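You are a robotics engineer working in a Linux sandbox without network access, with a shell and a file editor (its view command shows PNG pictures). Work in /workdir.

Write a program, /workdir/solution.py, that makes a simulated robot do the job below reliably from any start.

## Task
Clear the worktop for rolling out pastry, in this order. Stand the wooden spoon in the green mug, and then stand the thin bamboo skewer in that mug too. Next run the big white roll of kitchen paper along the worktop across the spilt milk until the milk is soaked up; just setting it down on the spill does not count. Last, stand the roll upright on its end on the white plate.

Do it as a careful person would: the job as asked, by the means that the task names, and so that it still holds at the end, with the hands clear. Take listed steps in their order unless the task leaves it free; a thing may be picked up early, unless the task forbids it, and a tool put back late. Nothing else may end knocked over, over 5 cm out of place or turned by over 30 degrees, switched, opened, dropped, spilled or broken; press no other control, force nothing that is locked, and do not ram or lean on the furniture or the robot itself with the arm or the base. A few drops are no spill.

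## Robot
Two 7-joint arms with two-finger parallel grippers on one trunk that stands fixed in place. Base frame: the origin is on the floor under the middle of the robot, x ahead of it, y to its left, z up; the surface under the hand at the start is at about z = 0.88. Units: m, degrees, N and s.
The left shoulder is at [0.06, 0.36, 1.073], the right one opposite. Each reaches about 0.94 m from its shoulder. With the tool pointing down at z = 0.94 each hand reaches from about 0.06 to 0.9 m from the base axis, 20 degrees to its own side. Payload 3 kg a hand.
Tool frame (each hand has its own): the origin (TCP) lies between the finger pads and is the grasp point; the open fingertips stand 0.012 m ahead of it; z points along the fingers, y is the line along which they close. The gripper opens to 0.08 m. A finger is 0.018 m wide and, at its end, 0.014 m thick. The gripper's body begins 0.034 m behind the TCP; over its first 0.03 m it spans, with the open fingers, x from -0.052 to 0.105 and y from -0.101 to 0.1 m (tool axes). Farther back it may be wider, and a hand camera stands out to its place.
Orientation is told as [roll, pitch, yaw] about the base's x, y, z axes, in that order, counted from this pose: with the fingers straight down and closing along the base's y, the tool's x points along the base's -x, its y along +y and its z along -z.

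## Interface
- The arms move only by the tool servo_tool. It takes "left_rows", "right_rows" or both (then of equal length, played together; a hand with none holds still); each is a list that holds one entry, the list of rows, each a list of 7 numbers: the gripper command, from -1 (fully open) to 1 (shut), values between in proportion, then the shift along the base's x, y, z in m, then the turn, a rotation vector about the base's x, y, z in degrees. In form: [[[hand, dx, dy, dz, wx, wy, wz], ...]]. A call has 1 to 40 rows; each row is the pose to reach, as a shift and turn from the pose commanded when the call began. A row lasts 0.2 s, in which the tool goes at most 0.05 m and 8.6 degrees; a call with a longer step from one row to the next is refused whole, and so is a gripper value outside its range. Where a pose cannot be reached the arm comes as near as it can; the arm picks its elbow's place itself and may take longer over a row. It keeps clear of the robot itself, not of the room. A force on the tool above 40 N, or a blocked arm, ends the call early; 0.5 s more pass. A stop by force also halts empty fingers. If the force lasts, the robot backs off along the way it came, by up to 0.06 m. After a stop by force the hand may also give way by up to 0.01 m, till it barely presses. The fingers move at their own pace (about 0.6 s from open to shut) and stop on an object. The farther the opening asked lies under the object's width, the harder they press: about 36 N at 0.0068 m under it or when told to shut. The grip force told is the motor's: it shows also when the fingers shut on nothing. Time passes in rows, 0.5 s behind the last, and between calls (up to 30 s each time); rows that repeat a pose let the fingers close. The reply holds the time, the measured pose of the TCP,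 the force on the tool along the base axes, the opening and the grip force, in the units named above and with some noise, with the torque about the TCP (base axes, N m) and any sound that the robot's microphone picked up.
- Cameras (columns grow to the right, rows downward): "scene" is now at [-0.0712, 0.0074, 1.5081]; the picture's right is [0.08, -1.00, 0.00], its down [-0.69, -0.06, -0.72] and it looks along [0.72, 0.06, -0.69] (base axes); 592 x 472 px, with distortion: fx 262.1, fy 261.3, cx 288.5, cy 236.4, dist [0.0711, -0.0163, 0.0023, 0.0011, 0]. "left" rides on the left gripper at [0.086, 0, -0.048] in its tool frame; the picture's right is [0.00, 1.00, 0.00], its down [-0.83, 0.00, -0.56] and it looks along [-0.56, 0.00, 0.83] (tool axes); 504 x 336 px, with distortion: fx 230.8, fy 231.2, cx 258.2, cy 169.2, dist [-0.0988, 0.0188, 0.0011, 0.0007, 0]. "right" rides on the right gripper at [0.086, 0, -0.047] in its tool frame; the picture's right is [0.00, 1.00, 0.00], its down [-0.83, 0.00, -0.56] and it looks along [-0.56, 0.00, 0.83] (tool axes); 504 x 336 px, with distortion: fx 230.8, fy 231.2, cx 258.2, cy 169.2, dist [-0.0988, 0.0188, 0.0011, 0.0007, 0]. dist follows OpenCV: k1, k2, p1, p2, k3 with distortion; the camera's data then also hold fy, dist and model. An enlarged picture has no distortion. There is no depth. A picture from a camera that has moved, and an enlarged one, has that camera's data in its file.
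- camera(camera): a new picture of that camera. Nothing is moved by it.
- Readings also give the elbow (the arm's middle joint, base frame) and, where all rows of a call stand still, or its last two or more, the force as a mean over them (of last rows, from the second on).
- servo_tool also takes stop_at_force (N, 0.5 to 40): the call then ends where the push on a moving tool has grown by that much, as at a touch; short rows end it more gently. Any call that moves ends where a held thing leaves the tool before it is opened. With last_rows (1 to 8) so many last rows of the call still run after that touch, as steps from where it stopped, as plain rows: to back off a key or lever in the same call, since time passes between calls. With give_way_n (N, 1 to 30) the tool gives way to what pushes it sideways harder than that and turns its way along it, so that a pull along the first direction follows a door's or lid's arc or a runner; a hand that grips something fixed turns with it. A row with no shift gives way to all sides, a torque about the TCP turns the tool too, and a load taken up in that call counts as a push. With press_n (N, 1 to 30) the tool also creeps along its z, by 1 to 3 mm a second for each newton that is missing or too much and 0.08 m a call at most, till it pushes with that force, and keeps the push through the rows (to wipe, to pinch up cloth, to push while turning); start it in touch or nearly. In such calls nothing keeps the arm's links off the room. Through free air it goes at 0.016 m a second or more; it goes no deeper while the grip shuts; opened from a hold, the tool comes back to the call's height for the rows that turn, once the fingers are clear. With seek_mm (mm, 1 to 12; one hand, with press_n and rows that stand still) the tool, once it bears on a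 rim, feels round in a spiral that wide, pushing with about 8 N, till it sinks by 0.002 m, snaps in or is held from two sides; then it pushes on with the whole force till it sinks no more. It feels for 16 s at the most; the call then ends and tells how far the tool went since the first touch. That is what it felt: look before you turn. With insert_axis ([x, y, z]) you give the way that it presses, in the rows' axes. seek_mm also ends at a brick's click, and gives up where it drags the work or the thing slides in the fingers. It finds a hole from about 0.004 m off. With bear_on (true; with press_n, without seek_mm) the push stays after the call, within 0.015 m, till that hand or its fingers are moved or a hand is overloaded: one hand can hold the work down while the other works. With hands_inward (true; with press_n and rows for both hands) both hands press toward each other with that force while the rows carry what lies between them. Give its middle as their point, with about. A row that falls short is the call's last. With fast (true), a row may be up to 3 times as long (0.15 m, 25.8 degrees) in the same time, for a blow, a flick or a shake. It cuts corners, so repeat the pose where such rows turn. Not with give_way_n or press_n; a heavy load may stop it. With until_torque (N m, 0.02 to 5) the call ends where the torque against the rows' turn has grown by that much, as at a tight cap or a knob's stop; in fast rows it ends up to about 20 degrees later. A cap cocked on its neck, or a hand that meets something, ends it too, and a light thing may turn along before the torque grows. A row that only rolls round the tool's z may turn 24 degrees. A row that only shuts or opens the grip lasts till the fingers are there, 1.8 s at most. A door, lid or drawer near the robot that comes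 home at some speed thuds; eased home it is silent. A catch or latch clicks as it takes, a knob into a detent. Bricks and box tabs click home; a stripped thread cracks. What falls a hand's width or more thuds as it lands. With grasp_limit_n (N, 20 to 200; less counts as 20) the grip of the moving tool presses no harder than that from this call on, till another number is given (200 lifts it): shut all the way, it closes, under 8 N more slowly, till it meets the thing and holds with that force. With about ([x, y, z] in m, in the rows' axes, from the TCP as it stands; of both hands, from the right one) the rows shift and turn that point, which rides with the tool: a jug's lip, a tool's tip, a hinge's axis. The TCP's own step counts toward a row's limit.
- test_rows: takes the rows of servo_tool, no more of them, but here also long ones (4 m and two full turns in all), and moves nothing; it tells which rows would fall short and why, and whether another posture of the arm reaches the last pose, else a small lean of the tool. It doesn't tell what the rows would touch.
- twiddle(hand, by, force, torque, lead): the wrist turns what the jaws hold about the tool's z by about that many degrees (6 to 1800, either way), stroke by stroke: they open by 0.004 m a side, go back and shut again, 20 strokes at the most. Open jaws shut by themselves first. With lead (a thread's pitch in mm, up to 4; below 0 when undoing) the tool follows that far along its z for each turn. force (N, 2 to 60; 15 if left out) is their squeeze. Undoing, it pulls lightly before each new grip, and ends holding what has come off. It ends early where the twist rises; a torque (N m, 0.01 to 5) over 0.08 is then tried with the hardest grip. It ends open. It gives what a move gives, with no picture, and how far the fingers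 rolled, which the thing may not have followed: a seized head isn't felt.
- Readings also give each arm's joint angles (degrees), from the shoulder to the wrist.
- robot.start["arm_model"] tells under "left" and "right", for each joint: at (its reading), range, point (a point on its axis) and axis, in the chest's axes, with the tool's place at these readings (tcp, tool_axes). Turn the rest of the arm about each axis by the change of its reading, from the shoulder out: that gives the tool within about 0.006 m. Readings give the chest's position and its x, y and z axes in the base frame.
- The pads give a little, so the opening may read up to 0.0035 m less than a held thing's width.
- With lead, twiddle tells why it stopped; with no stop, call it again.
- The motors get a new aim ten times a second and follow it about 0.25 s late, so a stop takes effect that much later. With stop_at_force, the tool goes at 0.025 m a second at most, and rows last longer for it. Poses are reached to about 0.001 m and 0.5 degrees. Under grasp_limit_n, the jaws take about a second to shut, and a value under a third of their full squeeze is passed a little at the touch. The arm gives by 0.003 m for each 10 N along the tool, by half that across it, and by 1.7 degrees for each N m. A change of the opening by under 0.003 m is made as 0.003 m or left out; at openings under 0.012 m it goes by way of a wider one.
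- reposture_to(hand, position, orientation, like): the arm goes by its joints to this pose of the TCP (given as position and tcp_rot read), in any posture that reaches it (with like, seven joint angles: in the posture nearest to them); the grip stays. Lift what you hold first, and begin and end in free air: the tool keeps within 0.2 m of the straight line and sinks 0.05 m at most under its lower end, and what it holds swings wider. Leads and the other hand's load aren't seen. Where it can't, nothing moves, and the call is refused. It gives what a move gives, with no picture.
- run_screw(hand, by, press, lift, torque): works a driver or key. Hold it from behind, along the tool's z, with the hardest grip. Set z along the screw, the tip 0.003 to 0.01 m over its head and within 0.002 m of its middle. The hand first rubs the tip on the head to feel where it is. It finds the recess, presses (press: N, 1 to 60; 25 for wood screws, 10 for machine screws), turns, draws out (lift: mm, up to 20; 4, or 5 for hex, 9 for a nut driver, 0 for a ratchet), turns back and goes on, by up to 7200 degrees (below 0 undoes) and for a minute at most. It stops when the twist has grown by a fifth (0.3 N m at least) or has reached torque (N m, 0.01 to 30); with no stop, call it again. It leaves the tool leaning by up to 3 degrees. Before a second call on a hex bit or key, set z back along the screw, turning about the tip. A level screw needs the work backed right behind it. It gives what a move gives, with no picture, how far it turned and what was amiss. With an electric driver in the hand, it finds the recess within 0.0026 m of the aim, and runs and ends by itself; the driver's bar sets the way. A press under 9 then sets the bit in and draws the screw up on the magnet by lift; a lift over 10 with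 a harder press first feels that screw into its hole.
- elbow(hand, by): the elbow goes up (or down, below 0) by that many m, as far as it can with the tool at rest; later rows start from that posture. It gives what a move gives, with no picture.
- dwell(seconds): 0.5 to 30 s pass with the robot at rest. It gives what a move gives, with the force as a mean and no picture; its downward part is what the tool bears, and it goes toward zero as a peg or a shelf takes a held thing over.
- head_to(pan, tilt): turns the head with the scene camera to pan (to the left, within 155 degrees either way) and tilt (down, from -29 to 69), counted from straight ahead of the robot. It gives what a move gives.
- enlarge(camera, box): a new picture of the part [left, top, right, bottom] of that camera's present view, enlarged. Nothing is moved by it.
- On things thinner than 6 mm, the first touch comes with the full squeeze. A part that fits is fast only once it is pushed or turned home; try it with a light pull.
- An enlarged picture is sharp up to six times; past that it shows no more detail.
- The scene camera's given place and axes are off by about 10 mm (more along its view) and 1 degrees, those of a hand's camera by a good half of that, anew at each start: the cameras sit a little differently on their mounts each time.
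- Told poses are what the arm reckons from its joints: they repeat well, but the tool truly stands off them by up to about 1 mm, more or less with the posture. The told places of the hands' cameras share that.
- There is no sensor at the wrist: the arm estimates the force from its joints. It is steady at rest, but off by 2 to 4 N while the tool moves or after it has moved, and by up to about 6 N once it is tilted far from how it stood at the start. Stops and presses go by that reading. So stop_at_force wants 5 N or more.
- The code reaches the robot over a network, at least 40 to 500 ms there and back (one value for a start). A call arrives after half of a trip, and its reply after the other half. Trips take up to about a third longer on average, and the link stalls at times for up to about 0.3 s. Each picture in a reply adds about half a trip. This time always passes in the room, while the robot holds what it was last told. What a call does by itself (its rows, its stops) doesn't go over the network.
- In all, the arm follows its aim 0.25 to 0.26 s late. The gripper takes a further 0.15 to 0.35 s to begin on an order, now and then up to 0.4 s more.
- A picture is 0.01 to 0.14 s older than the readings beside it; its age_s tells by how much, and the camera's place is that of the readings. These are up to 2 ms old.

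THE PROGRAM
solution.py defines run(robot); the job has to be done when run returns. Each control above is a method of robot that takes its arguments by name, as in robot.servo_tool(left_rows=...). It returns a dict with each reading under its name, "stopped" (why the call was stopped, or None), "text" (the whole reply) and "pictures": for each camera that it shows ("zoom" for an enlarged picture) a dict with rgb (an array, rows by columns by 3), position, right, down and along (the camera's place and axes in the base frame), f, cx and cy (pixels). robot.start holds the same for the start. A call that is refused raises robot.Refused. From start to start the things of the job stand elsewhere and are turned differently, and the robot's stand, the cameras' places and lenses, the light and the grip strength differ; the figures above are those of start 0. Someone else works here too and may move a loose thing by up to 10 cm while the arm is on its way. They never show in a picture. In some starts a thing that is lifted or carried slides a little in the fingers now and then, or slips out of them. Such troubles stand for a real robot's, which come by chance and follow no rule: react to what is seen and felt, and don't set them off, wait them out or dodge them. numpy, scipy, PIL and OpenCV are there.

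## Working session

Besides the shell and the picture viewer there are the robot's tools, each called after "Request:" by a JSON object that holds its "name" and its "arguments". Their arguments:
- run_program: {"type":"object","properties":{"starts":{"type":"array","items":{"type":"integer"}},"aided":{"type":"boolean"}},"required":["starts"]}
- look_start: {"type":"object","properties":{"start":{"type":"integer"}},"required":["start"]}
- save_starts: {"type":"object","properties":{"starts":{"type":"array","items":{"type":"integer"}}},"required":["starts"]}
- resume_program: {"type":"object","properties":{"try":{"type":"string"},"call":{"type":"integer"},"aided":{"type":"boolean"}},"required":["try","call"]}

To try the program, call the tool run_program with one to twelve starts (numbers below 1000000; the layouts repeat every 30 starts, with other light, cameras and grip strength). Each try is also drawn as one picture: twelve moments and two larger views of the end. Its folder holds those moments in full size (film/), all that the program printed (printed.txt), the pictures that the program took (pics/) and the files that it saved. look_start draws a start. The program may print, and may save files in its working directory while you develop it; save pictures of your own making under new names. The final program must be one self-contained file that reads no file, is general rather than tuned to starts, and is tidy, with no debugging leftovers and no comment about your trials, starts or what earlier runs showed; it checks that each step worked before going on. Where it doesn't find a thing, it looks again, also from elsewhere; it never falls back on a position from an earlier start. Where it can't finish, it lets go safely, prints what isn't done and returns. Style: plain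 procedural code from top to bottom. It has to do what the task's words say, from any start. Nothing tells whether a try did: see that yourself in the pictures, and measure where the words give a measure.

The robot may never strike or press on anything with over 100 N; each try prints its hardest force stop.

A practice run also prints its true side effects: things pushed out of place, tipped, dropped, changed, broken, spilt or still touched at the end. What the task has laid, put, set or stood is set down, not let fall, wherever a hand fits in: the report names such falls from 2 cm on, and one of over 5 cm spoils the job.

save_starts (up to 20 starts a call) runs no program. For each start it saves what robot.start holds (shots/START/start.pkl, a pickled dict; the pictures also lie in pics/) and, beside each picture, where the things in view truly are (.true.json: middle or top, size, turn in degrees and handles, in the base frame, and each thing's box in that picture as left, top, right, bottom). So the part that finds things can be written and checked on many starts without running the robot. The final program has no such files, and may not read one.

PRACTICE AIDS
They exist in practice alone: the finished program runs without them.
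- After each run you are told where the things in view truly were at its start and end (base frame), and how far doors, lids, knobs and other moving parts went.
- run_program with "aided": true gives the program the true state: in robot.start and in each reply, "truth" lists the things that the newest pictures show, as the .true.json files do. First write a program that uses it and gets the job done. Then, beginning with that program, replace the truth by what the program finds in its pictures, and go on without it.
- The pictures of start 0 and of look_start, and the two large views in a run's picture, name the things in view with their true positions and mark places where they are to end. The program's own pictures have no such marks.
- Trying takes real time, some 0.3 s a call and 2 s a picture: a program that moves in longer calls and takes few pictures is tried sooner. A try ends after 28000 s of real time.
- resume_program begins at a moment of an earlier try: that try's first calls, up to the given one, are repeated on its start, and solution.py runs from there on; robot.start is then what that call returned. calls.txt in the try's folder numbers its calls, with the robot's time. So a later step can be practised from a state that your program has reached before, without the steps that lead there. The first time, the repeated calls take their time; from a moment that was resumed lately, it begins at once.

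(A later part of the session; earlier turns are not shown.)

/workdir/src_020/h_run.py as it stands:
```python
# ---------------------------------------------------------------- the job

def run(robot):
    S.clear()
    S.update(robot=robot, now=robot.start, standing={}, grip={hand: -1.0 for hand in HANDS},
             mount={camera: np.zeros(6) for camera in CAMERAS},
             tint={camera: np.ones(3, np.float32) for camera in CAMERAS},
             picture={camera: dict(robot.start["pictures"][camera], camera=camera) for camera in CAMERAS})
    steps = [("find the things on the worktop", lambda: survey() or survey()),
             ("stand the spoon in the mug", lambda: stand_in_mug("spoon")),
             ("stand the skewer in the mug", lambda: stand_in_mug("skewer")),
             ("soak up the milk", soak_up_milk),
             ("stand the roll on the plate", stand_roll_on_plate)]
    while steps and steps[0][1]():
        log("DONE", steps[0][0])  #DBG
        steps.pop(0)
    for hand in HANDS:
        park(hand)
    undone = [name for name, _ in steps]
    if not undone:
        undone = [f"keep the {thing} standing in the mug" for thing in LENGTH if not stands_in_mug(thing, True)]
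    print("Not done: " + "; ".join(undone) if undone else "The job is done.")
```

```bash
cd /workdir && cat src/f_stand.py
```

```text
# ---------------------------------------------------------------- standing the spoon and the skewer in the mug

GRIP_AT = {"spoon": 0.224, "skewer": 0.165}     # from the foot
GRIP_WIDTH = {"spoon": (0.006, 0.018), "skewer": (0.0012, 0.006)}
GRIP_FORCE = {"spoon": 200, "skewer": 20}
AJAR = {"spoon": 0.026, "skewer": 0.016}        # opening with which the fingers come down
SAG = {"spoon": 28, "skewer": 5}                # degrees by which it may droop in the fingers
LEAN = {"spoon": 24, "skewer": 8}               # degrees at which it is let go in the mug
FOOT_CLEAR = 0.025                              # an upright stick is carried with its foot so low

# Outlines of the gripper's body and of the fingers, in tool axes.
GRIPPER = level_grid((-0.055, 0.11, -0.105, 0.11), 0, 0.006)
FINGERS = level_grid((-0.012, 0.013, -0.028, 0.029), 0, 0.004)


def holding_stick(thing):
    return S["grip"]["left"] == 1 and GRIP_WIDTH[thing][0] < opening("left") < GRIP_WIDTH[thing][1]


def tall_things(points):
    """How far the points are, seen from above, from the roll, the mug and a spoon standing in it."""
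    room = np.minimum(apart(points, S["roll"]) - ROLL_RADIUS, apart(points, S["mug"]) - MUG_RADIUS)
    if "spoon" in S["standing"]:
        room = np.minimum(room, off_segment(points, *(at(S["mug"], 0) + S["standing"]["spoon"])))
    return room


def hovering(point, facing):
    position, rotation = pose("left")
    return apart(position, point) < 0.03 and rotation[:, 0] @ facing[:, 0] > 0.95 and position[2] < TOP + 0.15


def plan_grasp(thing):
    """Grasp point, tool axes, length that sticks out away from the camera, and whether that is the spoon's handle."""
    options = []
    for backward, (top, foot) in enumerate((S[thing], S[thing][::-1])):
        yaw, backward = azimuth(foot - top), backward and thing == "spoon"
        for length in np.arange(0.2 if backward else LENGTH[thing] - 0.015, 0.08, -0.01):
            point = at(foot - length * heading(yaw), TOP)
            turned = twist("left", point, yaw)
            askew = np.clip(turned, -190, 112) - turned
            facing = wrist(yaw + askew)
            body, fingers = point + GRIPPER @ facing.T, point + FINGERS @ facing.T
            crowded = on_map(S["clutter"], body).mean()
            if thing == "spoon" and crowded > 0.005:        # leaning back lifts the gripper over the utensils there
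                facing = turn(np.cross(point - SHOULDER["left"], UP), 6) @ facing
            blocked = (60 * (tall_things(body) < 0.008).mean() ** 0.5 + 15 * on_map(S["clutter"], fingers).mean() ** 0.5
                       + 10 * (spare_reach("left", point, facing) < 0) + (askew / 7) ** 2
                       + 2.5 * sum(apart(point, missed) < 0.015 for missed in S["missed"]))
            awkward = (2 * crowded + 0.8 * (point[0] < S["edge"] + 0.012) + 0.2 * on_map(S["spill"], point)
                       + abs(turned - 90) / 900 - 0.15 * hovering(point, facing))
            if ready_grip(thing, length, backward):
                detour = 8 * abs(GRIP_AT[thing] - length)
            else:
                detour = 1.2 + abs(length - LENGTH[thing] / 2)
            options.append((blocked + awkward + detour, point, facing, length, backward))
    return min(options, key=lambda option: option[0])[1:]


def ready_grip(thing, length, backward):
    """Whether the stick can go into the mug with this grip; with any other it is first laid out at the front."""
    return abs(length - GRIP_AT[thing]) < 0.025 and not backward


def locate_lying(thing):
    """Look anew for the lying stick, first near its last place. True if it was found."""
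    middle = S[thing].mean(0)
    found = find_lying([snap("left"), closeup(middle, 0.22)], thing, around(middle, 0.28))
    if found is None:
        found = search(lambda pics: find_lying(pics, thing))
    log("lying", thing, found)  #DBG
    if found is not None:
        S[thing] = found
    return found is not None


def reach_for_stick(thing):
    """Bring the open left hand down over the lying stick, looking again from above it and from close by."""
    set_fingers("left", AJAR[thing])
    for _ in range(6):
        point, facing, length, _ = plan = plan_grasp(thing)
        if not hovering(point, facing):
            travel("left", point + 0.12 * UP, facing)
        else:
            move("left", (point + 0.11 * UP, facing), step=0.012)
            if move("left", (point + 0.035 * UP, facing), step=0.005, stop_at_force=10):
                ends = find_lying([snap("left")], thing, around(point, 0.26), 0.25, point)
                log("low look", ends, plan[2:])  #DBG
                farther = point + min(0.06, LENGTH[thing] - length - 0.012) * facing[:, 0]
                if ends is not None and off_segment(point, *ends) < 0.005 and off_segment(farther, *ends) < 0.015:
                    return plan
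            else:
                S["missed"].append(point)
            move("left", (point + 0.12 * UP, facing), step=0.015)
        if not locate_lying(thing):
            break
    S["missed"].append(point)
    return None


def pick_stick(thing):
    """Take the stick up with the fingertips on the worktop. True if it is in the hand, ready to go into the mug."""
    plan = reach_for_stick(thing)
    if plan is None:
        return False
    point, facing, length, backward = plan
    if move("left", (point + 0.017 * UP, facing), step=0.004, stop_at_force=8):
        touch_down("left", TOP + (FINGERTIPS if point[0] > S["edge"] + 0.012 else FINGERTIPS + 0.0045), 0.001)
        if pose("left")[0][2] < TOP + FINGERTIPS + GRIP_WIDTH[thing][1] / 2:       # else a finger stands on something
            set_fingers("left", 0, GRIP_FORCE[thing])
    if not holding_stick(thing):
        S["missed"].append(point)
        return False
    S["held"] = np.array([-length, 0, 0.01]), np.array([1.0, 0, 0])
    return bring_to_front(thing, -90 if backward else 90) and ready_grip(thing, length, backward)


def front_pose(thing, yaw, height):
    """The tool pose that holds the level stick with its middle over a free part of the worktop's front strip."""
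    places = np.array([[S["edge"] + 0.115, y, height] for y in np.arange(0.44, 0.69, 0.03)])
    middle = places[np.minimum(tall_things(places), 0.22).argmax()]
    return middle + (S["held"][0][0] + 0.45 * LENGTH[thing]) * heading(yaw), wrist(yaw)


def bring_to_front(thing, yaw):
    """Lift the level stick, carry it to the front strip and turn it there about its middle to this yaw."""
    position, rotation = pose("left")
    first, low = azimuth(rotation[:, 1]) - 90, TOP + 0.06 + 0.8 * GRIP_AT[thing] * np.sin(np.radians(SAG[thing]))
    there = front_pose(thing, first, low)[0]
    swing = twist("left", there, yaw) - twist("left", position, first)
    outline = np.vstack([GRIPPER[::4, ::4].reshape(-1, 3), np.linspace(S["held"][0], 0, 12)])
    swept = np.linspace(position, there, 12)[:, None] + outline @ rotation.T
    height = CRUISE if tall_things(swept).min() < 0 or position[0] > S["edge"] + 0.27 else low
    across = [(drawn_in("left", at(position, height), rotation), rotation), (at(there, height), wrist(first))]
    turning = [front_pose(thing, angle, low) for angle in first + np.linspace(0, swing, int(abs(swing) / 20) + 2)]
    return (move("left", (position + 0.02 * UP, rotation), step=0.007)
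            and move("left", *across, *turning)
            and holding_stick(thing))


def approach_yaw(thing):
    """The yaw in which the level hand comes to the mug: from the front left, clear of the roll and of the spoon."""
    spot, options = S["mug"] + entry_spot(thing), []
    for aside in range(15, 80, 5):
        yaw = azimuth(S["mug"] - SHOULDER["left"]) - aside + 180
        body = S["mug"] + level_grid((0.06, 0.3, -0.11, 0.11), 0, 0.01) @ turn(UP, yaw).T
        tight = max(0, 0.04 - tall_things(body[apart(body, S["mug"]) > 0.09]).min())
        effort = (strain("left", *stick_pose(spot + 0.035 * UP, yaw))
                  + strain("left", *rest_pose(thing, yaw, LEAN[thing] / 3)))
        options.append((abs(aside - 42) / 1000 + 3 * tight + 5 * effort, yaw))
    return min(options)[1]


def measure_held(thing):
    """Look at the stick in the left hand, with a second camera if need be, and note how it sits in the fingers."""
    position, rotation = pose("left")
    pics = [closeup([position, position - LENGTH[thing] * rotation[:, 0]], 0.07)]
    held = find_held(pics, thing, position, rotation)
    if held is None:
        held = find_held([snap("right")], thing, position, rotation)
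    log("held", thing, held)  #DBG
    if held is not None:
        S["held"] = held


def mug_in_sight():
    """Look anew for the mug. Where the hand or a stick hides its rim, its green wall has to show where it stood."""
    if locate("mug", ["right"]):
        return True
    inside = level_grid(around(S["mug"], 0.025), TOP + 0.02, 0.005)
    return any(is_green(sample(pic, inside)[0]).mean() > 0.4 for pic in (closeup(S["mug"], 0.18), snap("right")))


def stick_pose(foot, yaw, lean=0):
    """The tool pose that puts the held stick's foot there, with the stick upright or leaning away from the hand."""
    offset, way = S["held"]
    facing = wrist(yaw, 90 - lean + np.degrees(np.arctan2(way[2], way[0])))
    return foot - facing @ offset, facing


def rest_pose(thing, yaw, lean, above=0):
    """The tool pose with the stick's foot on the mug's floor; the spoon's foot goes to the near side as it leans."""
    foot = at(S["mug"] + entry_spot(thing), MUG_FLOOR + above)
    return stick_pose(foot + (thing == "spoon") * 0.02 * lean / LEAN[thing] * heading(yaw), yaw, lean)


def raise_stick(thing):
    """Swing the stick upright over the front strip, with its foot close over the worktop."""
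    raise_elbow("left")
    place, yaw, length = pose("left")[0], approach_yaw(thing), -S["held"][0][0]
    rising = [(at(place, max(place[2], TOP + FOOT_CLEAR + length * np.sin(np.radians(min(90, pitch + SAG[thing]))))),
               wrist(90 + wrap(yaw - 90) * pitch / 90, pitch)) for pitch in (15, 30, 45, 60, 75, 90)]
    return move("left", *rising) and holding_stick(thing)


def entry_spot(thing):
    """Where the foot goes down into the mug, from the mug's axis: the skewer takes the widest gap beside the spoon."""
    if thing == "spoon":
        return np.zeros(3)
    spots = level_grid(around((0, 0), MUG_INNER), 0, 0.001).reshape(-1, 3)
    foot, top = S["standing"]["spoon"]
    room = MUG_INNER - apart(spots, (0, 0))
    for along in np.arange(0, 0.2, 0.005):
        width = max(0.007, 0.023 * np.sqrt(max(0, 1 - ((along - 0.038) / 0.038) ** 2)))
        room = np.minimum(room, apart(spots, foot + along * unit(top - foot)) - width)
    return spots[(room - 0.03 * spots[:, 0]).argmax()]


def held_foot():
    position, rotation = pose("left")
    return position + rotation @ S["held"][0]


def bring_over_mug(thing):
    """Carry the upright stick low to the mug, hold its foot just over the mouth, and see that it is there."""
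    for _ in range(5):
        foot, goal, yaw = held_foot(), S["mug"] + entry_spot(thing) + 0.035 * UP, approach_yaw(thing)
        beside = foot + max(0, apart(foot, S["mug"]) - 0.115) * unit(at(S["mug"] - foot, 0))
        if on_map(grow(S["clutter"], 8), np.linspace(foot, beside, 30)).any():
            beside = foot
        if not move("left", *(stick_pose(point, yaw) for point in (beside, at(beside, goal[2]), goal))):
            return False
        if not (holding_stick(thing) and mug_in_sight()):
            return False
        measure_held(thing)
        if np.linalg.norm(held_foot() - (S["mug"] + entry_spot(thing) + 0.035 * UP)) < 0.012:
            return True
    return False


def lower_into_mug(thing):
    """Stand the held stick on the mug's floor and lean it toward where it will rest. False if it is not there."""
    if not (raise_stick(thing) and mug_in_sight()):
        return False
    measure_held(thing)
    for _ in range(3):
        if not bring_over_mug(thing):
            return False
        mug, spot, yaw = S["mug"], S["mug"] + entry_spot(thing), approach_yaw(thing)
        move("left", stick_pose(spot + 0.02 * UP, yaw), step=0.008)
        entered = move("left", stick_pose(spot - 0.03 * UP, yaw), step=0.005, stop_at_force=7)
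        if entered and mug_in_sight() and apart(S["mug"], mug) < 0.008:
            lean = min(range(LEAN[thing], -1, -4), key=lambda angle: strain("left", *rest_pose(thing, yaw, angle)))
            if thing == "skewer":
                move("left", rest_pose(thing, yaw, 0, 0.003), rest_pose(thing, yaw, lean, 0.003),
                     step=0.005, stop_at_force=9)
            elif move("left", stick_pose(spot - 0.06 * UP, yaw), rest_pose(thing, yaw, lean, 0.008),
                      step=0.005, stop_at_force=9):
                move("left", rest_pose(thing, yaw, lean, -0.006), step=0.002, stop_at_force=5)
            log("foot", held_foot() - at(S["mug"], MUG_FLOOR), "lean", lean, "yaw", yaw)  #DBG
            if holding_stick(thing) and held_foot()[2] < MUG_FLOOR + 0.018:
                return True
        if not holding_stick(thing):
            return False
        move("left", stick_pose(spot - 0.05 * UP, yaw), stick_pose(spot + 0.04 * UP, yaw), step=0.008)
        measure_held(thing)
    return False


def back_away(thing):
    """Open the left hand, only a little if its fingers are down on the worktop, and draw it back from the stick."""
    way = pose("left")[1][:, 2]
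    set_fingers("left", AJAR[thing] if way[2] < -0.9 else 0.04)
    shift("left", -0.11 * way + 0.01 * UP, step=0.015)


def stands_in_mug(thing, may_be_hidden=False):
    """Look whether the stick stands in the mug, and note how."""
    if not locate("mug", HANDS):
        return False
    pics = [closeup(S["mug"] + 0.05 * UP, 0.19), S["picture"]["left"], S["picture"]["right"]]
    keep("stand_%s_%d" % (thing, S["now"]["time"]), (pics, S["mug"], S["mount"], S["tint"]))  #DBG
    found = {"spoon": find_standing(pics, "spoon", S["mug"])}
    if thing == "skewer":
        found["skewer"] = find_standing(pics, "skewer", S["mug"], found["spoon"])
    S["standing"].update({stick: ends - at(S["mug"], 0) for stick, ends in found.items() if ends is not None})
    log("stands", thing, None if found[thing] is None else S["standing"][thing])  #DBG
    if found[thing] is None and thing == "skewer" and may_be_hidden:
        return find_lying(overview() + pics[1:], thing) is None     # if it lies nowhere, the spoon hides it
    return found[thing] is not None


def lay_stick_down(thing):
    """Lay the stick that is in the hand on the free front strip of the worktop."""
    position, rotation = pose("left")
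    if rotation[2, 2] > -0.9:
        place, facing = front_pose(thing, 90, TOP + 0.15)
        above = at(place, max(position[2], MUG_RIM + 0.03 - S["held"][0][0]))
        move("left", (at(position, above[2]), rotation), (above, rotation), (above, facing), (place, facing))
    position, rotation = pose("left")
    move("left", (at(position, TOP + 0.06), rotation), step=0.012)
    touch_down("left", TOP + FINGERTIPS + 0.007, 0.004)


def stand_in_mug(thing):
    """Stand the spoon or the skewer in the mug; if it gets away, find it and take it up again."""
    S["missed"] = []
    for _ in range(12):
        picked = pick_stick(thing)
        placed = picked and lower_into_mug(thing)
        log("attempt", thing, picked, placed)  #DBG
        if holding_stick(thing) and not placed:
            lay_stick_down(thing)
        over_mug = picked and apart(held_foot(), S["mug"]) < MUG_RADIUS
        back_away(thing)
        standing = over_mug and stands_in_mug(thing)
        park("left")
        if standing or over_mug and stands_in_mug(thing, placed):
            return True
        if not (locate("mug", HANDS) and locate_lying(thing)):
            return over_mug and stands_in_mug(thing, True)
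    return False
```

```bash
cd /workdir && cat src/g_roll.py src/h_run.py src/d_map.py src/dbg.py; cat build.sh; cat ed.py
```

```text
# ---------------------------------------------------------------- the roll

WALL = 0.0375               # from the roll's axis to the middle of its wall, where the fingers take it
GRIP_DEPTH = 0.028          # of the tool's origin under the roll's top
SOAKS = 0.05                # radius within which the roll's end surely takes up milk
DROPS = 1e-4                # so much milk (m^2) counts as a few drops


def holding_roll(hand):
    return S["grip"][hand] == 1 and 0.02 < opening(hand) < 0.042


def roll_reach(hand, centres, side=None):
    """Spare reach of a hand that holds the roll standing at these places, on the given side or on its own."""
    toward = (SHOULDER[hand] - centres) * [1, 1, 0]
    side = toward / np.linalg.norm(toward, axis=-1, keepdims=True) if side is None else side
    return spare_reach(hand, (centres + WALL * side) * [1, 1, 0] + (TOP + ROLL_HEIGHT - GRIP_DEPTH) * UP, FINGERS_DOWN)


def take_roll(hand):
    """Grip the roll's wall from above, one finger in its core. Gives the side that the hand is on, or None."""
    for _ in range(5):
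        set_fingers(hand, 0.052)
        side = unit(at(SHOULDER[hand] - S["roll"], 0))
        facing = wrist(wrap(2 * azimuth(side) + 180) / 2)
        above = S["roll"] + WALL * side + 0.05 * UP
        if apart(pose(hand)[0], above) > 0.015:
            travel(hand, above, facing)
        before = S["roll"]
        if not locate("roll", [hand]):
            return None
        if apart(S["roll"], before) > 0.015:
            continue
        grip = S["roll"] + WALL * side
        move(hand, (grip + 0.02 * UP, facing), step=0.01)
        move(hand, (grip - GRIP_DEPTH * UP, facing), step=0.004, stop_at_force=8)
        if pose(hand)[0][2] < grip[2] - GRIP_DEPTH + 0.008:
            set_fingers(hand, 0)
            if holding_roll(hand):
                return side
        release_roll(hand)
    return None


def release_roll(hand):
    set_fingers(hand, 0.052)
    position, rotation = pose(hand)
    clear = position - (GRIP_DEPTH + 0.02) * rotation[:, 2]
    move(hand, (clear, rotation), step=0.008)
    move(hand, (drawn_in(hand, clear + 0.03 * UP, rotation), rotation), step=0.015)


def roll_room():
    """For each cell of the map, by how much the roll standing there would stay clear of everything."""
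    room = cv2.distanceTransform((~S["clutter"]).astype(np.uint8), cv2.DIST_L2, 5) * MAP_STEP
    room = np.minimum(room, apart(MAP, S["mug"]) - MUG_RADIUS)
    room = np.minimum(room, off_segment(MAP, S["mug"], S["mug"] + 0.07 * S["handle"]) - 0.009)
    room = np.minimum(room, apart(MAP, S["plate"]) - PLATE_RADIUS)
    for thing, ends in S["standing"].items():
        room = np.minimum(room, off_segment(MAP, *(at(S["mug"], 0) + ends)) - (0.01 if thing == "spoon" else -0.01))
    return np.minimum(room - ROLL_RADIUS - 0.007, MAP[..., 0] - S["edge"] - 0.05)


def straight_runs(room, start):
    """The places to which the roll can slide in a straight line."""
    goals = MAP[::2, ::2][(room > 0)[::2, ::2] & (apart(MAP[::2, ::2], start) < 0.4)]
    between = start + (goals - start)[:, None] * np.linspace(0, 1, 40)[None, :, None]
    return goals[on_map(room, between).min(1) > min(0, on_map(room, start)) - 0.002]


def resting_place(room, places):
    """Of these places, the best to leave the roll at: beside the spill, clear of things, in reach of both hands."""
    beside = np.array([S["edge"] + 0.08, MAP[S["spill"]][:, 1].min() - 0.05])
    short = sum(np.maximum(0, 0.02 - roll_reach(hand, places)) for hand in HANDS)
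    return places[(apart(places, beside) + 10 * short + 3 * np.maximum(0, 0.02 - on_map(room, places))).argmin()]


def plan_strokes(hand, side):
    """Corners of a path from the roll over the milk to a resting place, and how many milky cells it covers."""
    room = np.minimum(roll_room(), roll_reach(hand, MAP, side))
    path, milk = [at(S["roll"], TOP)], MAP[grow(S["milk"], 2)]
    for _ in range(14):
        goals = straight_runs(room, path[-1])
        if len(milk) == 0 or len(goals) == 0:
            break
        goals = goals[apart(goals, milk.mean(0)) < apart(milk, milk.mean(0)).max() + SOAKS]
        covered = np.array([off_segment(milk, path[-1], goal) < SOAKS for goal in goals]).reshape(len(goals), len(milk))
        if not covered.any():
            break
        best = (covered.sum(1) / (apart(goals, path[-1]) + 0.25)).argmax()
        path.append(goals[best])
        milk = milk[~covered[best]]
    for _ in range(3):
        goal = resting_place(room, np.vstack([path[-1], straight_runs(room, path[-1])]))
        if apart(goal, path[-1]) > 0.015:
            path.append(goal)
    return path, S["milk"].sum() - on_map(S["milk"], milk).sum()


def wipe(hand):
    """Take the roll, run it along the worktop over the milk within this hand's reach and leave it standing."""
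    side = take_roll(hand)
    if side is None:
        return False
    locate("mug", [other for other in HANDS if other != hand])
    path, covered = plan_strokes(hand, side)
    log("path", hand, np.array(path)[:, :2].round(3).tolist())  #DBG
    room, (position, rotation) = roll_room(), pose(hand)
    rest = resting_place(room, MAP[room > 0])
    if covered == 0 and apart(path[-1], rest) > 0.1:        # it is hemmed in: lift it out over what is around it
        log("hop", rest)  #DBG
        path, there = [], at(rest + WALL * side, position[2])
        move(hand, (drawn_in(hand, position + 0.05 * UP, rotation), rotation), step=0.008)
        move(hand, (there + 0.05 * UP, rotation), (there + 0.02 * UP, rotation), step=0.015)
    else:
        shift(hand, 0.003 * UP, step=0.002)
    touch_down(hand, position[2] - 0.001, 0.002)
    for corner in path[1:]:
        position, rotation = pose(hand)
        goal = at(corner + WALL * side, position[2])
        if not (holding_roll(hand) and move(hand, (goal, rotation), step=0.014, level=True)):
            break
    S["roll"] = at(pose(hand)[0] - WALL * side, S["roll"][2])
    release_roll(hand)
    park(hand)
    return locate("roll", HANDS)


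def look_at_milk():
    """Note what is left of the milk; a cell that no picture shows stays as it was unless the roll stands on it."""
    spill = MAP[S["spill"]]
    milky, shown = milky_cells([closeup(spill[::20], 0.03), snap("left"), snap("right")])
    S["milk"] = S["spill"] & np.where(shown, milky, S["milk"] & (apart(MAP, S["roll"]) > SOAKS))
    log("milk left cm2", S["milk"].sum() * MAP_STEP ** 2 * 1e4, "unseen", (S["milk"] & ~shown).sum())  #DBG
    return S["milk"].sum() * MAP_STEP ** 2


def soak_up_milk():
    """Wipe, with whichever hand gets at more of the milk, until no more than a few drops are left."""
    for _ in range(7):
        if not (locate("roll", HANDS) and locate("plate", ["right"])):
            return False
        merit = {}
        for hand in HANDS:
            if roll_reach(hand, S["roll"]) > 0.012:
                merit[hand] = plan_strokes(hand, unit(at(SHOULDER[hand] - S["roll"], 0)))[1]
        hand = max(merit, key=merit.get) if merit else max(HANDS, key=lambda either: roll_reach(either, S["roll"]))
        log("merit", merit)  #DBG
        if len(merit) == 2 and merit[hand] == 0:
            break
        if not wipe(hand):
            return False
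        if look_at_milk() < DROPS:
            return True
    return look_at_milk() < 6 * DROPS


def roll_pose(foot, side, upright, lean):
    """The tool pose that holds the roll with the middle of its lower end there, its top leaning toward the hand."""
    tilt = turn(np.cross(UP, side), lean)
    lift = ROLL_RADIUS * np.sin(np.radians(lean))
    return foot + lift * UP + tilt @ (WALL * side + (ROLL_HEIGHT - GRIP_DEPTH) * UP), tilt @ upright


def carry_to_plate(hand, side):
    """Lift the held roll just over the plate's rim, carry it to the middle and set it down there."""
    upright, height, lean = pose(hand)[1], PLATE_RIM + 0.014, 0
    while lean < 12 and spare_reach(hand, *roll_pose(at(S["plate"], height), side, upright, lean)) < 0:
        lean += 1
    carried = move(hand, roll_pose(at(S["roll"], height), side, upright, 0), step=0.01)
    for _ in range(3):
        target = S["plate"]
        carried = carried and move(hand, roll_pose(at(target, height), side, upright, lean), step=0.02)
        if not (carried and holding_roll(hand) and locate("plate")) or apart(S["plate"], target) < 0.008:
            break
    if holding_roll(hand):
        floor = PLATE_WELL if apart(pose(hand)[0], S["plate"]) < PLATE_RADIUS else TOP
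        touch_down(hand, roll_pose(at(target, floor), side, upright, lean)[0][2], 0.003)


def stand_roll_on_plate():
    """Set the roll down on the plate, and take it up again until it is seen standing in the middle."""
    for slack in (0.013, 0.013, 0.02, 0.03, 0.03):
        hand = max(HANDS, key=lambda either: roll_reach(either, S["plate"]))
        if roll_reach(hand, S["roll"]) < -0.005 and apart(S["roll"], S["plate"]) > PLATE_RADIUS:
            wipe(max(HANDS, key=lambda either: roll_reach(either, S["roll"])))
        side = take_roll(hand)
        if side is None:
            break
        carry_to_plate(hand, side)
        S["roll"] = at(pose(hand)[0] - WALL * side, PLATE_WELL + ROLL_HEIGHT)
        release_roll(hand)
        park(hand)
        if not (locate("plate", ["right"]) and locate("roll", HANDS, np.arange(-0.006, 0.021, 0.002))):
            return False
        if apart(S["roll"], S["plate"]) < slack:
            return True
    return apart(S["roll"], S["plate"]) < 0.03


# ---------------------------------------------------------------- the job

STEPS = ["stand the spoon in the mug", "stand the skewer in the mug", "soak up the milk", "stand the roll on the plate"]


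def take_steps():
    """Do the steps in their order, each only once the one before has worked. Gives those that are not done."""
    if not (survey() or survey()):
        return ["find the things on the worktop"] + STEPS
    log("DONE survey")  #DBG
    if not stand_in_mug("spoon"):
        return STEPS
    log("DONE stand the spoon")  #DBG
    if not stand_in_mug("skewer"):
        return STEPS[1:]
    log("DONE stand the skewer")  #DBG
    if not soak_up_milk():
        return STEPS[2:]
    log("DONE milk")  #DBG
    if not stand_roll_on_plate():
        return STEPS[3:]
    log("DONE roll")  #DBG
    return []


def run(robot):
    S.clear()
    S.update(robot=robot, now=robot.start, standing={}, grip={hand: -1.0 for hand in HANDS},
             mount={camera: np.zeros(6) for camera in CAMERAS},
             tint={camera: np.ones(3, np.float32) for camera in CAMERAS},
             picture={camera: dict(robot.start["pictures"][camera], camera=camera) for camera in CAMERAS})
    undone = take_steps()
    for hand in HANDS:
        park(hand)
    if not undone:
        undone = [f"keep the {thing} standing in the mug" for thing in LENGTH if not stands_in_mug(thing, True)]
    print("Not done: " + "; ".join(undone) if undone else "The job is done.")
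# ---------------------------------------------------------------- the worktop from above

MAP_STEP = 0.004
MAP = level_grid(WORK_AREA, TOP, MAP_STEP)


def on_map(layer, points):
    cells = ((np.asarray(points)[..., :2] - MAP[0, 0, :2]) / MAP_STEP).round().astype(int)
    return layer[np.clip(cells[..., 0], 0, MAP.shape[0] - 1), np.clip(cells[..., 1], 0, MAP.shape[1] - 1)]


def off_segment(points, start, end):
    """Level distance of points from a straight stretch."""
    offset, way = points[..., :2] - start[..., :2], end[..., :2] - start[..., :2]
    share = np.clip((offset * way).sum(-1) / np.maximum((way * way).sum(-1), 1e-12), 0, 1)
    return np.linalg.norm(offset - share[..., None] * way, axis=-1)


def behind(pic, points, top, radius):
    """Which points an upright cylinder hides in a picture."""
    origin = eye(pic)[0]
    share = np.clip((top[2] - points[..., 2:]) / (origin[2] - points[..., 2:]), 0, 1)
    return off_segment(top, points, points + share * (origin - points)) < radius


def worktop_views(pics):
    """Per picture: the map's colours in units of the bare worktop's grey, and the cells in plain sight."""
    colours, plain = [], []
    for pic in pics:
        shown, seen = sample(pic, MAP)
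        seen &= ~behind(pic, MAP, S["roll"], ROLL_RADIUS + 0.005) & ~behind(pic, MAP, S["mug"], MUG_RADIUS + 0.004)
        if pic["camera"] != "scene":
            seen &= project(pic, MAP)[..., 1] < pic["cy"] + 0.25 * pic["f"]     # the fingers fill the rest
        colours.append(shown / darkness(pic))
        plain.append(seen)
    return np.array(colours), np.array(plain)


def milky_cells(pics):
    """Cells that look like milk in most pictures that show them, and cells that any picture shows."""
    colours, plain = worktop_views(pics)
    grey = colours.mean(3)
    white = plain & (grey > 3) & (colours[..., 0] - colours[..., 2] < 0.12 * grey)
    return white.sum(0) > 0.6 * plain.sum(0), plain.any(0)


def find_handle(pics):
    """Level direction of the mug's handle, which is a paler green than its body."""
    angles = np.arange(0, 360, 5)
    bow = ((0.055, 0.076), (0.066, 0.068), (0.072, 0.05), (0.066, 0.032))
    points = np.array([[at(S["mug"], TOP + z) + r * heading(angle) for r, z in bow] for angle in angles])
    votes = np.zeros(len(angles))
    for pic in pics:
        colours, seen = sample(pic, points)
        pale = (colours[..., 1] > 1.12 * colours[..., ::2].max(2) + 3) & ~is_green(colours)
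        votes += (pale & seen).sum(1) ** 2
    return heading(angles[(votes + np.roll(votes, 1) + np.roll(votes, -1)).argmax()])


def map_worktop(pics):
    """Note the front edge, the spilt milk and the things that stand in the way."""
    colours, plain = worktop_views([pic for pic in pics if eye(pic)[0][0] > 0.5])
    bare = (plain & (colours.mean(3) < 2.2)).sum(0) > 0.55 * plain.sum(0)
    middle = plain.any(0) & (np.abs(MAP[..., 1] - 0.15) < 0.5)
    front = ((bare & middle).sum(1) - 0.4 * middle.sum(1))[MAP[:, 0, 0] < 0.72]
    S["edge"] = MAP[np.cumsum(front).argmin() + 1, 0, 0]

    milky = milky_cells(pics)[0] & (MAP[..., 0] > S["edge"]) & (apart(MAP, S["plate"]) > PLATE_RADIUS + 0.01)
    count, labels = cv2.connectedComponents(milky.astype(np.uint8))
    sizes = np.bincount(labels[milky & (MAP[..., 0] < 0.9) & (np.abs(MAP[..., 1] - 0.1) < 0.4)], minlength=count)
    S["milk"] = milky & (labels == sizes.argmax())
    S["spill"] = grow(S["milk"], 4)

    known = grow(S["milk"], 2) | (MAP[..., 0] < S["edge"] + 0.015)
    for thing, radius in (("mug", 0.085), ("roll", ROLL_RADIUS + 0.015), ("plate", PLATE_RADIUS + 0.02)):
        known |= apart(MAP, S[thing]) < radius
    for thing, radius in (("spoon", 0.035), ("skewer", 0.012)):
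        known |= off_segment(MAP, *S[thing]) < radius
    colours, plain = worktop_views(pics)
    S["clutter"] = ((plain & (colours.mean(3) > 1.8)).sum(0) > 0.75 * plain.sum(0)) & (plain.sum(0) > 2) & ~known
    S["handle"] = find_handle(pics)
    return S["milk"].sum() * MAP_STEP ** 2 > 0.002


import pickle as _pickle
np.set_printoptions(precision=4, suppress=True, linewidth=200)
def log(*a):
    if "robot" in S:
        with open("log.txt", "a") as f: print("%.1f" % S["now"]["time"], *[str(x).replace("\n", "") for x in a], file=f)
def trace(hand, r):
    extra = [l for l in r["text"].split("\n") if "reach" in l or "sound" in l or "heard" in l]
    log("   ", hand[0], r[hand + "_position"], r[hand + "_tcp_rot"], "F", r[hand + "_wrist_force"], "op", r[hand + "_opening"], r[hand + "_grasp_force"], "q", [round(q) for q in r[hand + "_joint angles"]], r["stopped"] or "", *extra)
def keep(name, x):
    _pickle.dump(x, open(name + ".pkl", "wb"))


#!/bin/bash
cd /workdir/src
if [ "$1" = final ]; then cat a_head.py b_vision.py c_sticks.py d_map.py e_robot.py f_stand.py g_roll.py h_run.py | grep -v '#DBG' > ../solution.py
else cat a_head.py dbg.py b_vision.py c_sticks.py d_map.py e_robot.py f_stand.py g_roll.py h_run.py > ../solution.py; fi
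python3 -m py_compile ../solution.py && wc -l ../solution.py
def sub(f,a,b):
    s=open('/workdir/src/'+f).read(); assert s.count(a)==1,(f,a,s.count(a)); open('/workdir/src/'+f,'w').write(s.replace(a,b))
def func(f,name,text):
    """replace top-level function name by text"""
    import re
    s=open('/workdir/src/'+f).read()
    m=re.search(r'^def %s\(.*?(?=^\S|\Z)'%name,s,re.S|re.M) 
    i=m.start(); j=i+len(re.match(r'def .*\n(?:[ \t].*\n|\n)*',s[i:]).group(0))
    open('/workdir/src/'+f,'w').write(s[:i]+(text.strip('\n')+'\n\n\n' if text.strip() else '')+s[j:])
```

```bash
cd /workdir && cat src/b_vision.py src/c_sticks.py
```

```text
# ---------------------------------------------------------------- pictures

def eye(pic, mount=None):
    """Place and axes of a picture's camera, corrected for the error of its mount."""
    mount = S["mount"][pic["camera"]] if mount is None else mount
    axes = np.array([pic["right"], pic["down"], pic["along"]])
    return pic["position"] + mount[:3] @ axes, Rotation.from_rotvec(mount[3:]).as_matrix() @ axes


def project(pic, points):
    origin, axes = eye(pic)
    d = (np.asarray(points, float) - origin) @ axes.T
    depth = np.maximum(d[..., 2], 1e-3)
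    x, y = d[..., 0] / depth, d[..., 1] / depth
    r2 = x * x + y * y
    if pic.get("dist") is not None:
        k1, k2, p1, p2, k3 = pic["dist"]
        s = 1 + r2 * (k1 + r2 * (k2 + r2 * k3))
        x, y = x * s + 2 * p1 * x * y + p2 * (r2 + 2 * x * x), y * s + p1 * (r2 + 2 * y * y) + 2 * p2 * x * y
    uv = np.stack([pic["cx"] + pic["f"] * x, pic["cy"] + pic.get("fy", pic["f"]) * y], -1)
    return np.where(r2[..., None] > 3.2, -99.0, uv)


def sample(pic, grid):
    """White-balanced colours that a picture shows at a grid of points, and which of the points are in view."""
    uv = project(pic, grid).astype(np.float32)
    height, width = pic["rgb"].shape[:2]
    seen = (uv[..., 0] > 1) & (uv[..., 0] < width - 2) & (uv[..., 1] > 1) & (uv[..., 1] < height - 2)
    colours = cv2.remap(pic["rgb"].astype(np.float32), uv[..., 0], uv[..., 1], cv2.INTER_LINEAR,
                        borderMode=cv2.BORDER_REPLICATE)
    return colours / S["tint"][pic["camera"]], seen


def level_grid(area, z, step):
    x, y = np.meshgrid(np.arange(area[0], area[1], step), np.arange(area[2], area[3], step), indexing="ij")
    return np.stack([x, y, np.full_like(x, z)], -1)


def around(p, reach):
    return p[0] - reach, p[0] + reach, p[1] - reach, p[1] + reach


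def blur(image, sigma):
    return cv2.GaussianBlur(image.astype(np.float32), (0, 0), sigma)


def disc(radius):
    return cv2.getStructuringElement(cv2.MORPH_ELLIPSE, (2 * radius + 1, 2 * radius + 1))


def grow(mask, radius):
    return cv2.dilate(mask.astype(np.uint8), disc(radius)) > 0


def opened(image, radius):
    return cv2.morphologyEx(image.astype(np.float32), cv2.MORPH_OPEN, disc(radius))


def darkness(pic):
    """Grey level of the bare worktop in a picture."""
    if "dark" not in pic:
        colours, seen = sample(pic, level_grid((0.6, 0.95, -0.5, 0.7), TOP, 0.008))
        pic["dark"] = float(np.percentile(colours.mean(2)[seen], 35)) if seen.sum() > 300 else 25.0
    return float(np.clip(pic["dark"], 10, 45))


def is_wood(colours):
    r, g, b = np.moveaxis(colours, -1, 0)
    return (r > 1.5 * b + 4) & (r > 45) & (r - g > 0.55 * (g - b)) & (r - g < 1.9 * (g - b))


def is_green(colours):
    r, g, b = np.moveaxis(colours, -1, 0)
    return (g > 1.5 * r + 3) & (g > 1.3 * b + 3)


# ---------------------------------------------------------------- calibration

def balance_white(pics):
    """Take each camera's colour cast from the white things in the middle of the worktop."""
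    grid = level_grid((0.58, 0.85, -0.45, 0.3), TOP, 0.004)
    for camera in CAMERAS:
        white = [np.zeros((0, 3))]
        for pic in pics:
            if pic["camera"] == camera:
                colours, seen = sample(pic, grid)
                grey = colours.mean(2)
                white.append(colours[seen & (grey > 4 * darkness(pic)) & (colours.max(2) < 245)
                                     & (np.ptp(colours, axis=2) < 0.3 * grey)])
        white = np.vstack(white)
        if len(white) > 100:
            S["tint"][camera] = np.median(white / white.mean(1, keepdims=True), 0).astype(np.float32)


def marbling(pic, grid):
    """The pattern of the bare worktop as a picture shows it, and where it shows it."""
    colours, seen = sample(pic, grid)
    grey = blur(colours.mean(2), 0.8)
    origin = eye(pic)[0]
    seen &= ((grid - origin) ** 2).sum(2) / (origin[2] - TOP) / pic["f"] < 0.006
    bare = seen & ~grow(seen & (grey > 1.9 * darkness(pic) + 9), 3)
    level = np.log(grey + 8)
    detail = level - blur(level * bare, 5) / np.maximum(blur(bare, 5), 1e-3)
    return (np.clip(detail, -0.2, 0.2) * bare).astype(np.float32), bare


def peak_offset(before, peak, after):
    return 0.5 * (before - after) / np.minimum(before - 2 * peak + after, -1e-9)


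def match_marbling(pics, span):
    """Pairs of sight lines, in their cameras' axes, that meet at the same patch of the worktop."""
    step, half = 0.002, 20
    grid = level_grid(np.array([0.52, 1.03, -0.53, 0.78]) + span * step * np.array([-1, 1, -1, 1]), TOP, step)
    pattern, bare = zip(*[marbling(pic, grid) for pic in pics])
    cover = [cv2.blur(b.astype(np.float32), (2 * half, 2 * half)) > 0.75 for b in bare]
    wide = half + span
    patches = [(r, c) for r in range(wide, grid.shape[0] - wide, half) for c in range(wide, grid.shape[1] - wide, half)]
    pairs = []
    for i, j in zip(*np.tril_indices(len(pics), -1)):
        here, there = [], []
        for r, c in patches:
            if not (cover[i][r, c] and cover[j][r, c]) or pics[i]["camera"] == pics[j]["camera"] == "scene":
                continue
            fit = cv2.matchTemplate(pattern[j][r - wide:r + wide, c - wide:c + wide],
                                    pattern[i][r - half:r + half, c - half:c + half], cv2.TM_CCOEFF_NORMED)
            u, v = np.unravel_index(fit.argmax(), fit.shape)
            if fit[u, v] > 0.5 and 0 < u < 2 * span and 0 < v < 2 * span:
                cells = [u - span + peak_offset(*fit[u - 1:u + 2, v]), v - span + peak_offset(*fit[u, v - 1:v + 2]), 0]
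                here.append(grid[r, c])
                there.append(grid[r, c] + step * np.array(cells))
        if here:
            pairs.append([(pic, (np.array(points) - eye(pic)[0]) @ eye(pic)[1].T)
                          for pic, points in ((pics[i], here), (pics[j], there))])
    return pairs


def mismatch(pairs, mounts):
    """By how much the matched sight lines miss each other on the worktop, with these mount errors."""
    misses = []
    for pair in pairs:
        hits = []
        for pic, lines in pair:
            origin, axes = eye(pic, mounts.reshape(3, 6)[CAMERAS.index(pic["camera"])])
            rays = lines @ axes
            hits.append(origin[:2] + rays[:, :2] * (TOP - origin[2]) / rays[:, 2:])
        misses.append(hits[0] - hits[1])
    return np.vstack(misses)


def calibrate(pics):
    """Find how the cameras sit on their mounts, so that all pictures agree about the worktop's pattern."""
    spread = np.concatenate([np.repeat([0.006, 0.011], 3) * (1.8 if c == "scene" else 1) for c in CAMERAS])
    for span, slack in ((55, 0.012), (14, 0.003), (5, 0.0012)):
        pairs = match_marbling(pics, span)
        if not pairs:
            return False
        mounts = np.concatenate([S["mount"][c] for c in CAMERAS])
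        for scale in (4 * slack, 2 * slack, slack, slack):
            miss = mismatch(pairs, mounts)
            weight = np.repeat(1 / (1 + (miss ** 2).sum(1) / scale ** 2), 2) / 0.002 ** 2
            slope = np.stack([(mismatch(pairs, mounts + 1e-5 * k) - miss).ravel() / 1e-5 for k in np.eye(18)], 1)
            mounts = mounts - np.linalg.solve(slope.T @ (slope * weight[:, None]) + np.diag(spread ** -2),
                                              slope.T @ (weight * miss.ravel()) + mounts / spread ** 2)
        S["mount"] = dict(zip(CAMERAS, mounts.reshape(3, 6)))
    agreeing = np.linalg.norm(mismatch(pairs, mounts), axis=1) < 0.002
    cameras = np.vstack([[(a["camera"], b["camera"])] * len(lines) for (a, lines), (b, _) in pairs])
    return all((agreeing & (cameras == camera).any(1)).sum() > 40 for camera in CAMERAS)


# ---------------------------------------------------------------- round things

def ring_votes(colours, seen, radius, step):
    """For each cell, the share of a circle round it along which the picture turns darker outward."""
    level = blur(np.log(colours.mean(2) + 10), 1)
    slopes = np.array(np.gradient(level)) * ~grow(~seen, 2)
    slopes /= np.maximum(np.hypot(*slopes), 0.06)
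    n = int(radius / step) + 3
    offsets = np.mgrid[-n:n + 1, -n:n + 1].astype(np.float32)
    distance = np.maximum(np.hypot(*offsets), 1e-6)
    ring = np.exp(-(distance - radius / step) ** 2 / 2)
    return -sum(cv2.filter2D(slopes[k], -1, (ring * offsets[k] / distance / ring.sum()).astype(np.float32),
                             borderType=cv2.BORDER_CONSTANT) for k in (0, 1))


def fit_circle(pic, centre, radius, sign):
    """Centre of the level circle whose edge lies near this one (sign 1: bright inside), and how much of it shows."""
    spokes = np.array([heading(a) for a in range(0, 360, 5)])
    steps = np.arange(-0.008, 0.0081, 0.0005)
    for _ in range(2):
        colours, seen = sample(pic, centre + spokes[:, None] * (radius + steps)[None, :, None])
        grey = cv2.GaussianBlur(colours.mean(2), (9, 1), 1.6)
        fall = sign * (grey[:, :-6] - grey[:, 6:])
        best = fall.argmax(1)
        rows = np.arange(len(spokes))
        contrast = fall[rows, best] / (grey[rows, best] + grey[rows, best + 6] + 10)
        clear = (seen.all(1) & (contrast > 0.15) & (best > 0) & (best < fall.shape[1] - 1)) * 1.0
        offset = steps[best + 3]
        model = np.c_[spokes[:, :2], np.ones(len(spokes))]
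        fit = np.zeros(3)
        for slack in (0.005, 0.003, 0.002, 0.001, 0.001):
            weight = clear / (1 + ((offset - model @ fit) / slack) ** 2) ** 2
            fit = np.linalg.solve(model.T @ (model * weight[:, None]) + np.diag([0.05, 0.05, 3]),
                                  model.T @ (weight * offset))
        centre = centre + at(fit, 0)
    return centre, float((clear * (np.abs(offset - model @ fit) < 0.0015)).mean()) * (abs(fit[2]) < 0.003)


def see_round(pic, thing, z, area):
    """Where one picture shows the mug's rim, the roll's top or the plate's rim at height z, and how surely."""
    step = 0.002
    grid = level_grid(area, z, step)
    colours, seen = sample(pic, grid)
    bright = (seen & (colours.mean(2) > 2.5 * darkness(pic)) & (np.ptp(colours, axis=2) < 0.35 * colours.mean(2))) * 1.0
    if thing == "mug":
        radius, sign = MUG_RADIUS, 1
        votes = ring_votes(colours, seen, radius, step) * np.clip(blur(is_green(colours) & seen, 15) / 0.015, 0, 1)
    elif thing == "roll":
        radius, sign = ROLL_CORE, -1
        votes = -ring_votes(colours, seen, radius, step) * np.clip(blur(bright, 18) / 0.6, 0, 1)
    else:
        radius, sign = PLATE_RADIUS, 1
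        votes = ring_votes(colours, seen, radius, step) * np.clip(blur(bright, 25) / 0.7, 0, 1)
    fits = [(grid[0, 0], 0.0)]
    for _ in range(5):
        peak = np.unravel_index(votes.argmax(), votes.shape)
        if votes[peak] > 0.2:
            fits.append(fit_circle(pic, grid[peak], radius, sign))
        votes[apart(grid, grid[peak]) < 0.012] = 0
    return max(fits, key=lambda fit: fit[1])


def find_round(pics, thing, z, area=WORK_AREA, rises=(0,)):
    """The centre on which the pictures agree best, at height z or higher by one of the rises, or None."""
    places, weights = [], []
    for pic in pics:
        centre, share = see_round(pic, thing, z, area)
        if share > 0.45:
            sight = eye(pic)[0] - centre
            places.append(centre + np.outer(rises, sight / sight[2]))
            weights.append(share ** 3 * (sight[2] / (sight @ sight)) ** 0.7)
    if not places:
        return None
    places, weights = np.stack(places, 1), np.array(weights)
    gaps = apart(places[:, :, None], places[:, None])
    support = np.exp(-(gaps / 0.008) ** 2) @ weights * (1 - 2 * np.abs(rises))[:, None]
    rise, best = np.unravel_index(support.argmax(), support.shape)
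    chosen = gaps[rise, best] < 0.008
    return np.average(places[rise, chosen], axis=0, weights=weights[chosen])


# ---------------------------------------------------------------- the spoon and the skewer in pictures

def stick_marks(pic, colours, seen, thing, spoon=None):
    """Cells (about a millimetre each) that show the spoon or the skewer, and cells that could show it."""
    warmth = blur(colours[..., 0] - colours[..., 2], 1)
    wood = seen & is_wood(colours) & (opened(warmth, 3) > darkness(pic))
    if thing == "spoon":
        return wood, seen
    seen = seen & ~(grow(opened(wood, 4), 2) if spoon is None else spoon)
    return seen & (warmth - opened(warmth, 5) > 8), seen


def longest_line(marks, length, through=None):
    """Middle and direction of the best marked stretch of this length, in cells."""
    cells = np.argwhere(marks).astype(float)
    size = int(np.hypot(*marks.shape)) + 10
    best = (-np.inf, None, None)
    for angle in np.arange(0, 180, 1.0):
        along, across = heading(angle)[:2], heading(angle + 90)[:2]
        filled = np.zeros((2 * size // 3 + 1, 2 * size // 8 + 1), np.float32)
        filled[((cells @ across + size) / 3).astype(int), ((cells @ along + size) / 8).astype(int)] = 1
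        score = cv2.blur(filled, (int(length / 8), 1), borderType=cv2.BORDER_CONSTANT)
        score -= 0.5 * (np.roll(score, 11, 0) + np.roll(score, -11, 0))
        if through is not None:
            score[np.abs(np.arange(len(score)) * 3 + 1.5 - size - through @ across) > 14] = -1
        i, j = np.unravel_index(score.argmax(), score.shape)
        if score[i, j] > best[0]:
            best = (score[i, j], (i * 3 + 1.5 - size) * across + (j * 8 + 4 - size) * along, along)
    return best[1:]


def see_stick(pic, thing, grid, through=None, expected=None, hidden=False):
    """The two ends of a stick that lies in the plane of a millimetre grid (a spoon's bowl last), and how much shows.

    Where given, it has to pass through one point, and in doubt its middle is taken to be at the expected one."""
    corner, axes = grid[0, 0], np.array([grid[1, 0], grid[0, 1]]) - grid[0, 0]
    through, expected = [None if point is None else 1e6 * axes @ (point - corner) for point in (through, expected)]
    colours, seen = sample(pic, grid)
    marks, seen = stick_marks(pic, colours, seen & ~np.asarray(hidden), thing)
    length = int(LENGTH[thing] * 1000)
    if marks.sum() < 100:
        return None, 0.0
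    middle, along = longest_line(marks, length, through)
    cells = np.argwhere(marks).astype(float)
    for band in (30, 27, 27) if thing == "spoon" else (5, 4, 3):
        offsets = cells - middle
        near = cells[(np.abs(offsets @ along) < 0.6 * length) & (np.abs(offsets @ [-along[1], along[0]]) < band)]
        if len(near) < 50:
            return None, 0.0
        along = np.linalg.eigh(np.cov(near.T))[1][:, 1]
        middle = near.mean(0) + along * ((middle - near.mean(0)) @ along)
    steps, sides = np.arange(-length, length + 1), np.arange(-30, 31)
    strip = middle + steps[:, None, None] * along + sides[None, :, None] * np.array([-along[1], along[0]])
    rows, columns = strip[..., 0].astype(np.float32), strip[..., 1].astype(np.float32)
    marks, seen = [cv2.remap(mask.astype(np.uint8), columns, rows, cv2.INTER_NEAREST) for mask in (marks, seen)]
    hit, known = marks[:, 28:33].any(1), seen[:, 26:35].all(1)
    score = np.convolve(np.where(hit, 1.0, -0.5 * known), np.ones(length), "valid")
    merit = score
    if expected is not None:
        merit = score - 0.6 * np.abs(steps[:len(score)] + length / 2 - (expected - middle) @ along)
    first = int(np.flatnonzero(merit > merit.max() - 0.75).mean())
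    ends = middle + np.outer(steps[[first, first + length - 1]], along)
    if thing == "spoon":
        bulge = ((marks.sum(1) - 28.0) * known)[first:first + length]
        if bulge[15:60].sum() > bulge[-60:-15].sum():
            ends = ends[::-1]
    return corner + ends @ axes, score[first] / length


def find_lying(pics, thing, area=WITHIN_REACH, least=0.62, through=None):
    """The ends of a stick that lies on the worktop, from the picture that shows it best, or None."""
    grid = level_grid(area, TOP + (0.007 if thing == "spoon" else 0.002), 0.001)
    best, merit = None, 0.0
    for pic in pics:
        ends, share = see_stick(pic, thing, grid, through)
        if share > least:
            sight = unit(eye(pic)[0] - ends.mean(0))
            if share + 0.2 * sight[2] > merit:
                best, merit = ends, share + 0.2 * sight[2]
    return best


def find_held(pics, thing, position, rotation):
    """Foot and upward direction, in tool axes, of the stick between the pads, or None."""
    down, ahead = np.meshgrid(np.arange(-0.1, 0.33, 0.001), np.arange(-0.2, 0.2, 0.001), indexing="ij")
    grid = position - down[..., None] * rotation[:, 0] + ahead[..., None] * rotation[:, 2]
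    grip = position + 0.008 * rotation[:, 2]
    middle = position + rotation @ (S["held"][0] + LENGTH[thing] / 2 * S["held"][1])
    best, merit = None, 0.25
    for pic in pics:
        if abs(unit(eye(pic)[0] - position) @ rotation[:, 1]) > 0.3:
            ends, share = see_stick(pic, thing, grid, grip, middle, np.abs(down) < 0.016)
            if share > merit:
                best, merit = (ends - position) @ rotation, share
    if best is None:
        return None
    foot, top = best[np.argsort(best[:, 0])]
    return (foot, unit(top - foot)) if np.linalg.norm(foot) < LENGTH[thing] + 0.01 else None


def find_standing(pics, thing, mug, spoon=None):
    """Foot and top of a stick that the pictures show standing in the mug, or None. The spoon may hide the skewer."""
    spots = level_grid(around((0, 0), MUG_INNER), 0, 0.003)
    room = MUG_INNER - (0.005 if thing == "spoon" else 0)
    feet, mouths = [s[apart(s, (0, 0)) < room] for s in (spots[1::2, 1::2], spots)]
    foot = np.repeat(at(mug, MUG_FLOOR) + feet, len(mouths), 0)
    way = np.tile(mug + mouths, (len(feet), 1)) - foot
    way /= np.linalg.norm(way, axis=1, keepdims=True)
    points = foot[:, None] + way[:, None] * np.linspace(0.1, LENGTH[thing] - 0.012, 14)[None, :, None]
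    scores = []
    for pic in pics:
        origin, axes = eye(pic)
        centre = mug + 0.06 * UP
        grid = centre + np.moveaxis(np.mgrid[-250:251, -250:251], 0, -1) * 0.001 @ axes[:2]
        shaft = None if spoon is None else np.abs((grid - origin) @ unit(np.cross(*(spoon - origin)))) < SHAFT
        marks, seen = stick_marks(pic, *sample(pic, grid), thing, shaft)
        evidence = blur(np.where(grow(marks, 1), 1.0, -0.5 * seen), 1.2)
        rays = (points - origin) @ axes.T
        middle = (centre - origin) @ axes.T
        cells = 250 + 1000 * (rays[..., :2] * middle[2] / np.maximum(rays[..., 2:], 1e-3) - middle[:2])
        cells = np.clip(cells, 0, 500).round().astype(int)
        scores.append(evidence[cells[..., 0], cells[..., 1]].mean(1))
    scores = np.sort(scores, 0)
    total = scores.sum(0) + scores[-2]
    best = total > total.max() - 0.05
    log("standing", thing, scores[:, total.argmax()]); S["dbg"] = scores[:, total.argmax()]  #DBG
    shown = scores[-2, best].mean() > 0.5 if thing == "spoon" else scores[-1, best].mean() > 0.1
    return foot[best].mean(0) + np.outer([0, LENGTH[thing]], unit(way[best].mean(0))) if shown else None
```

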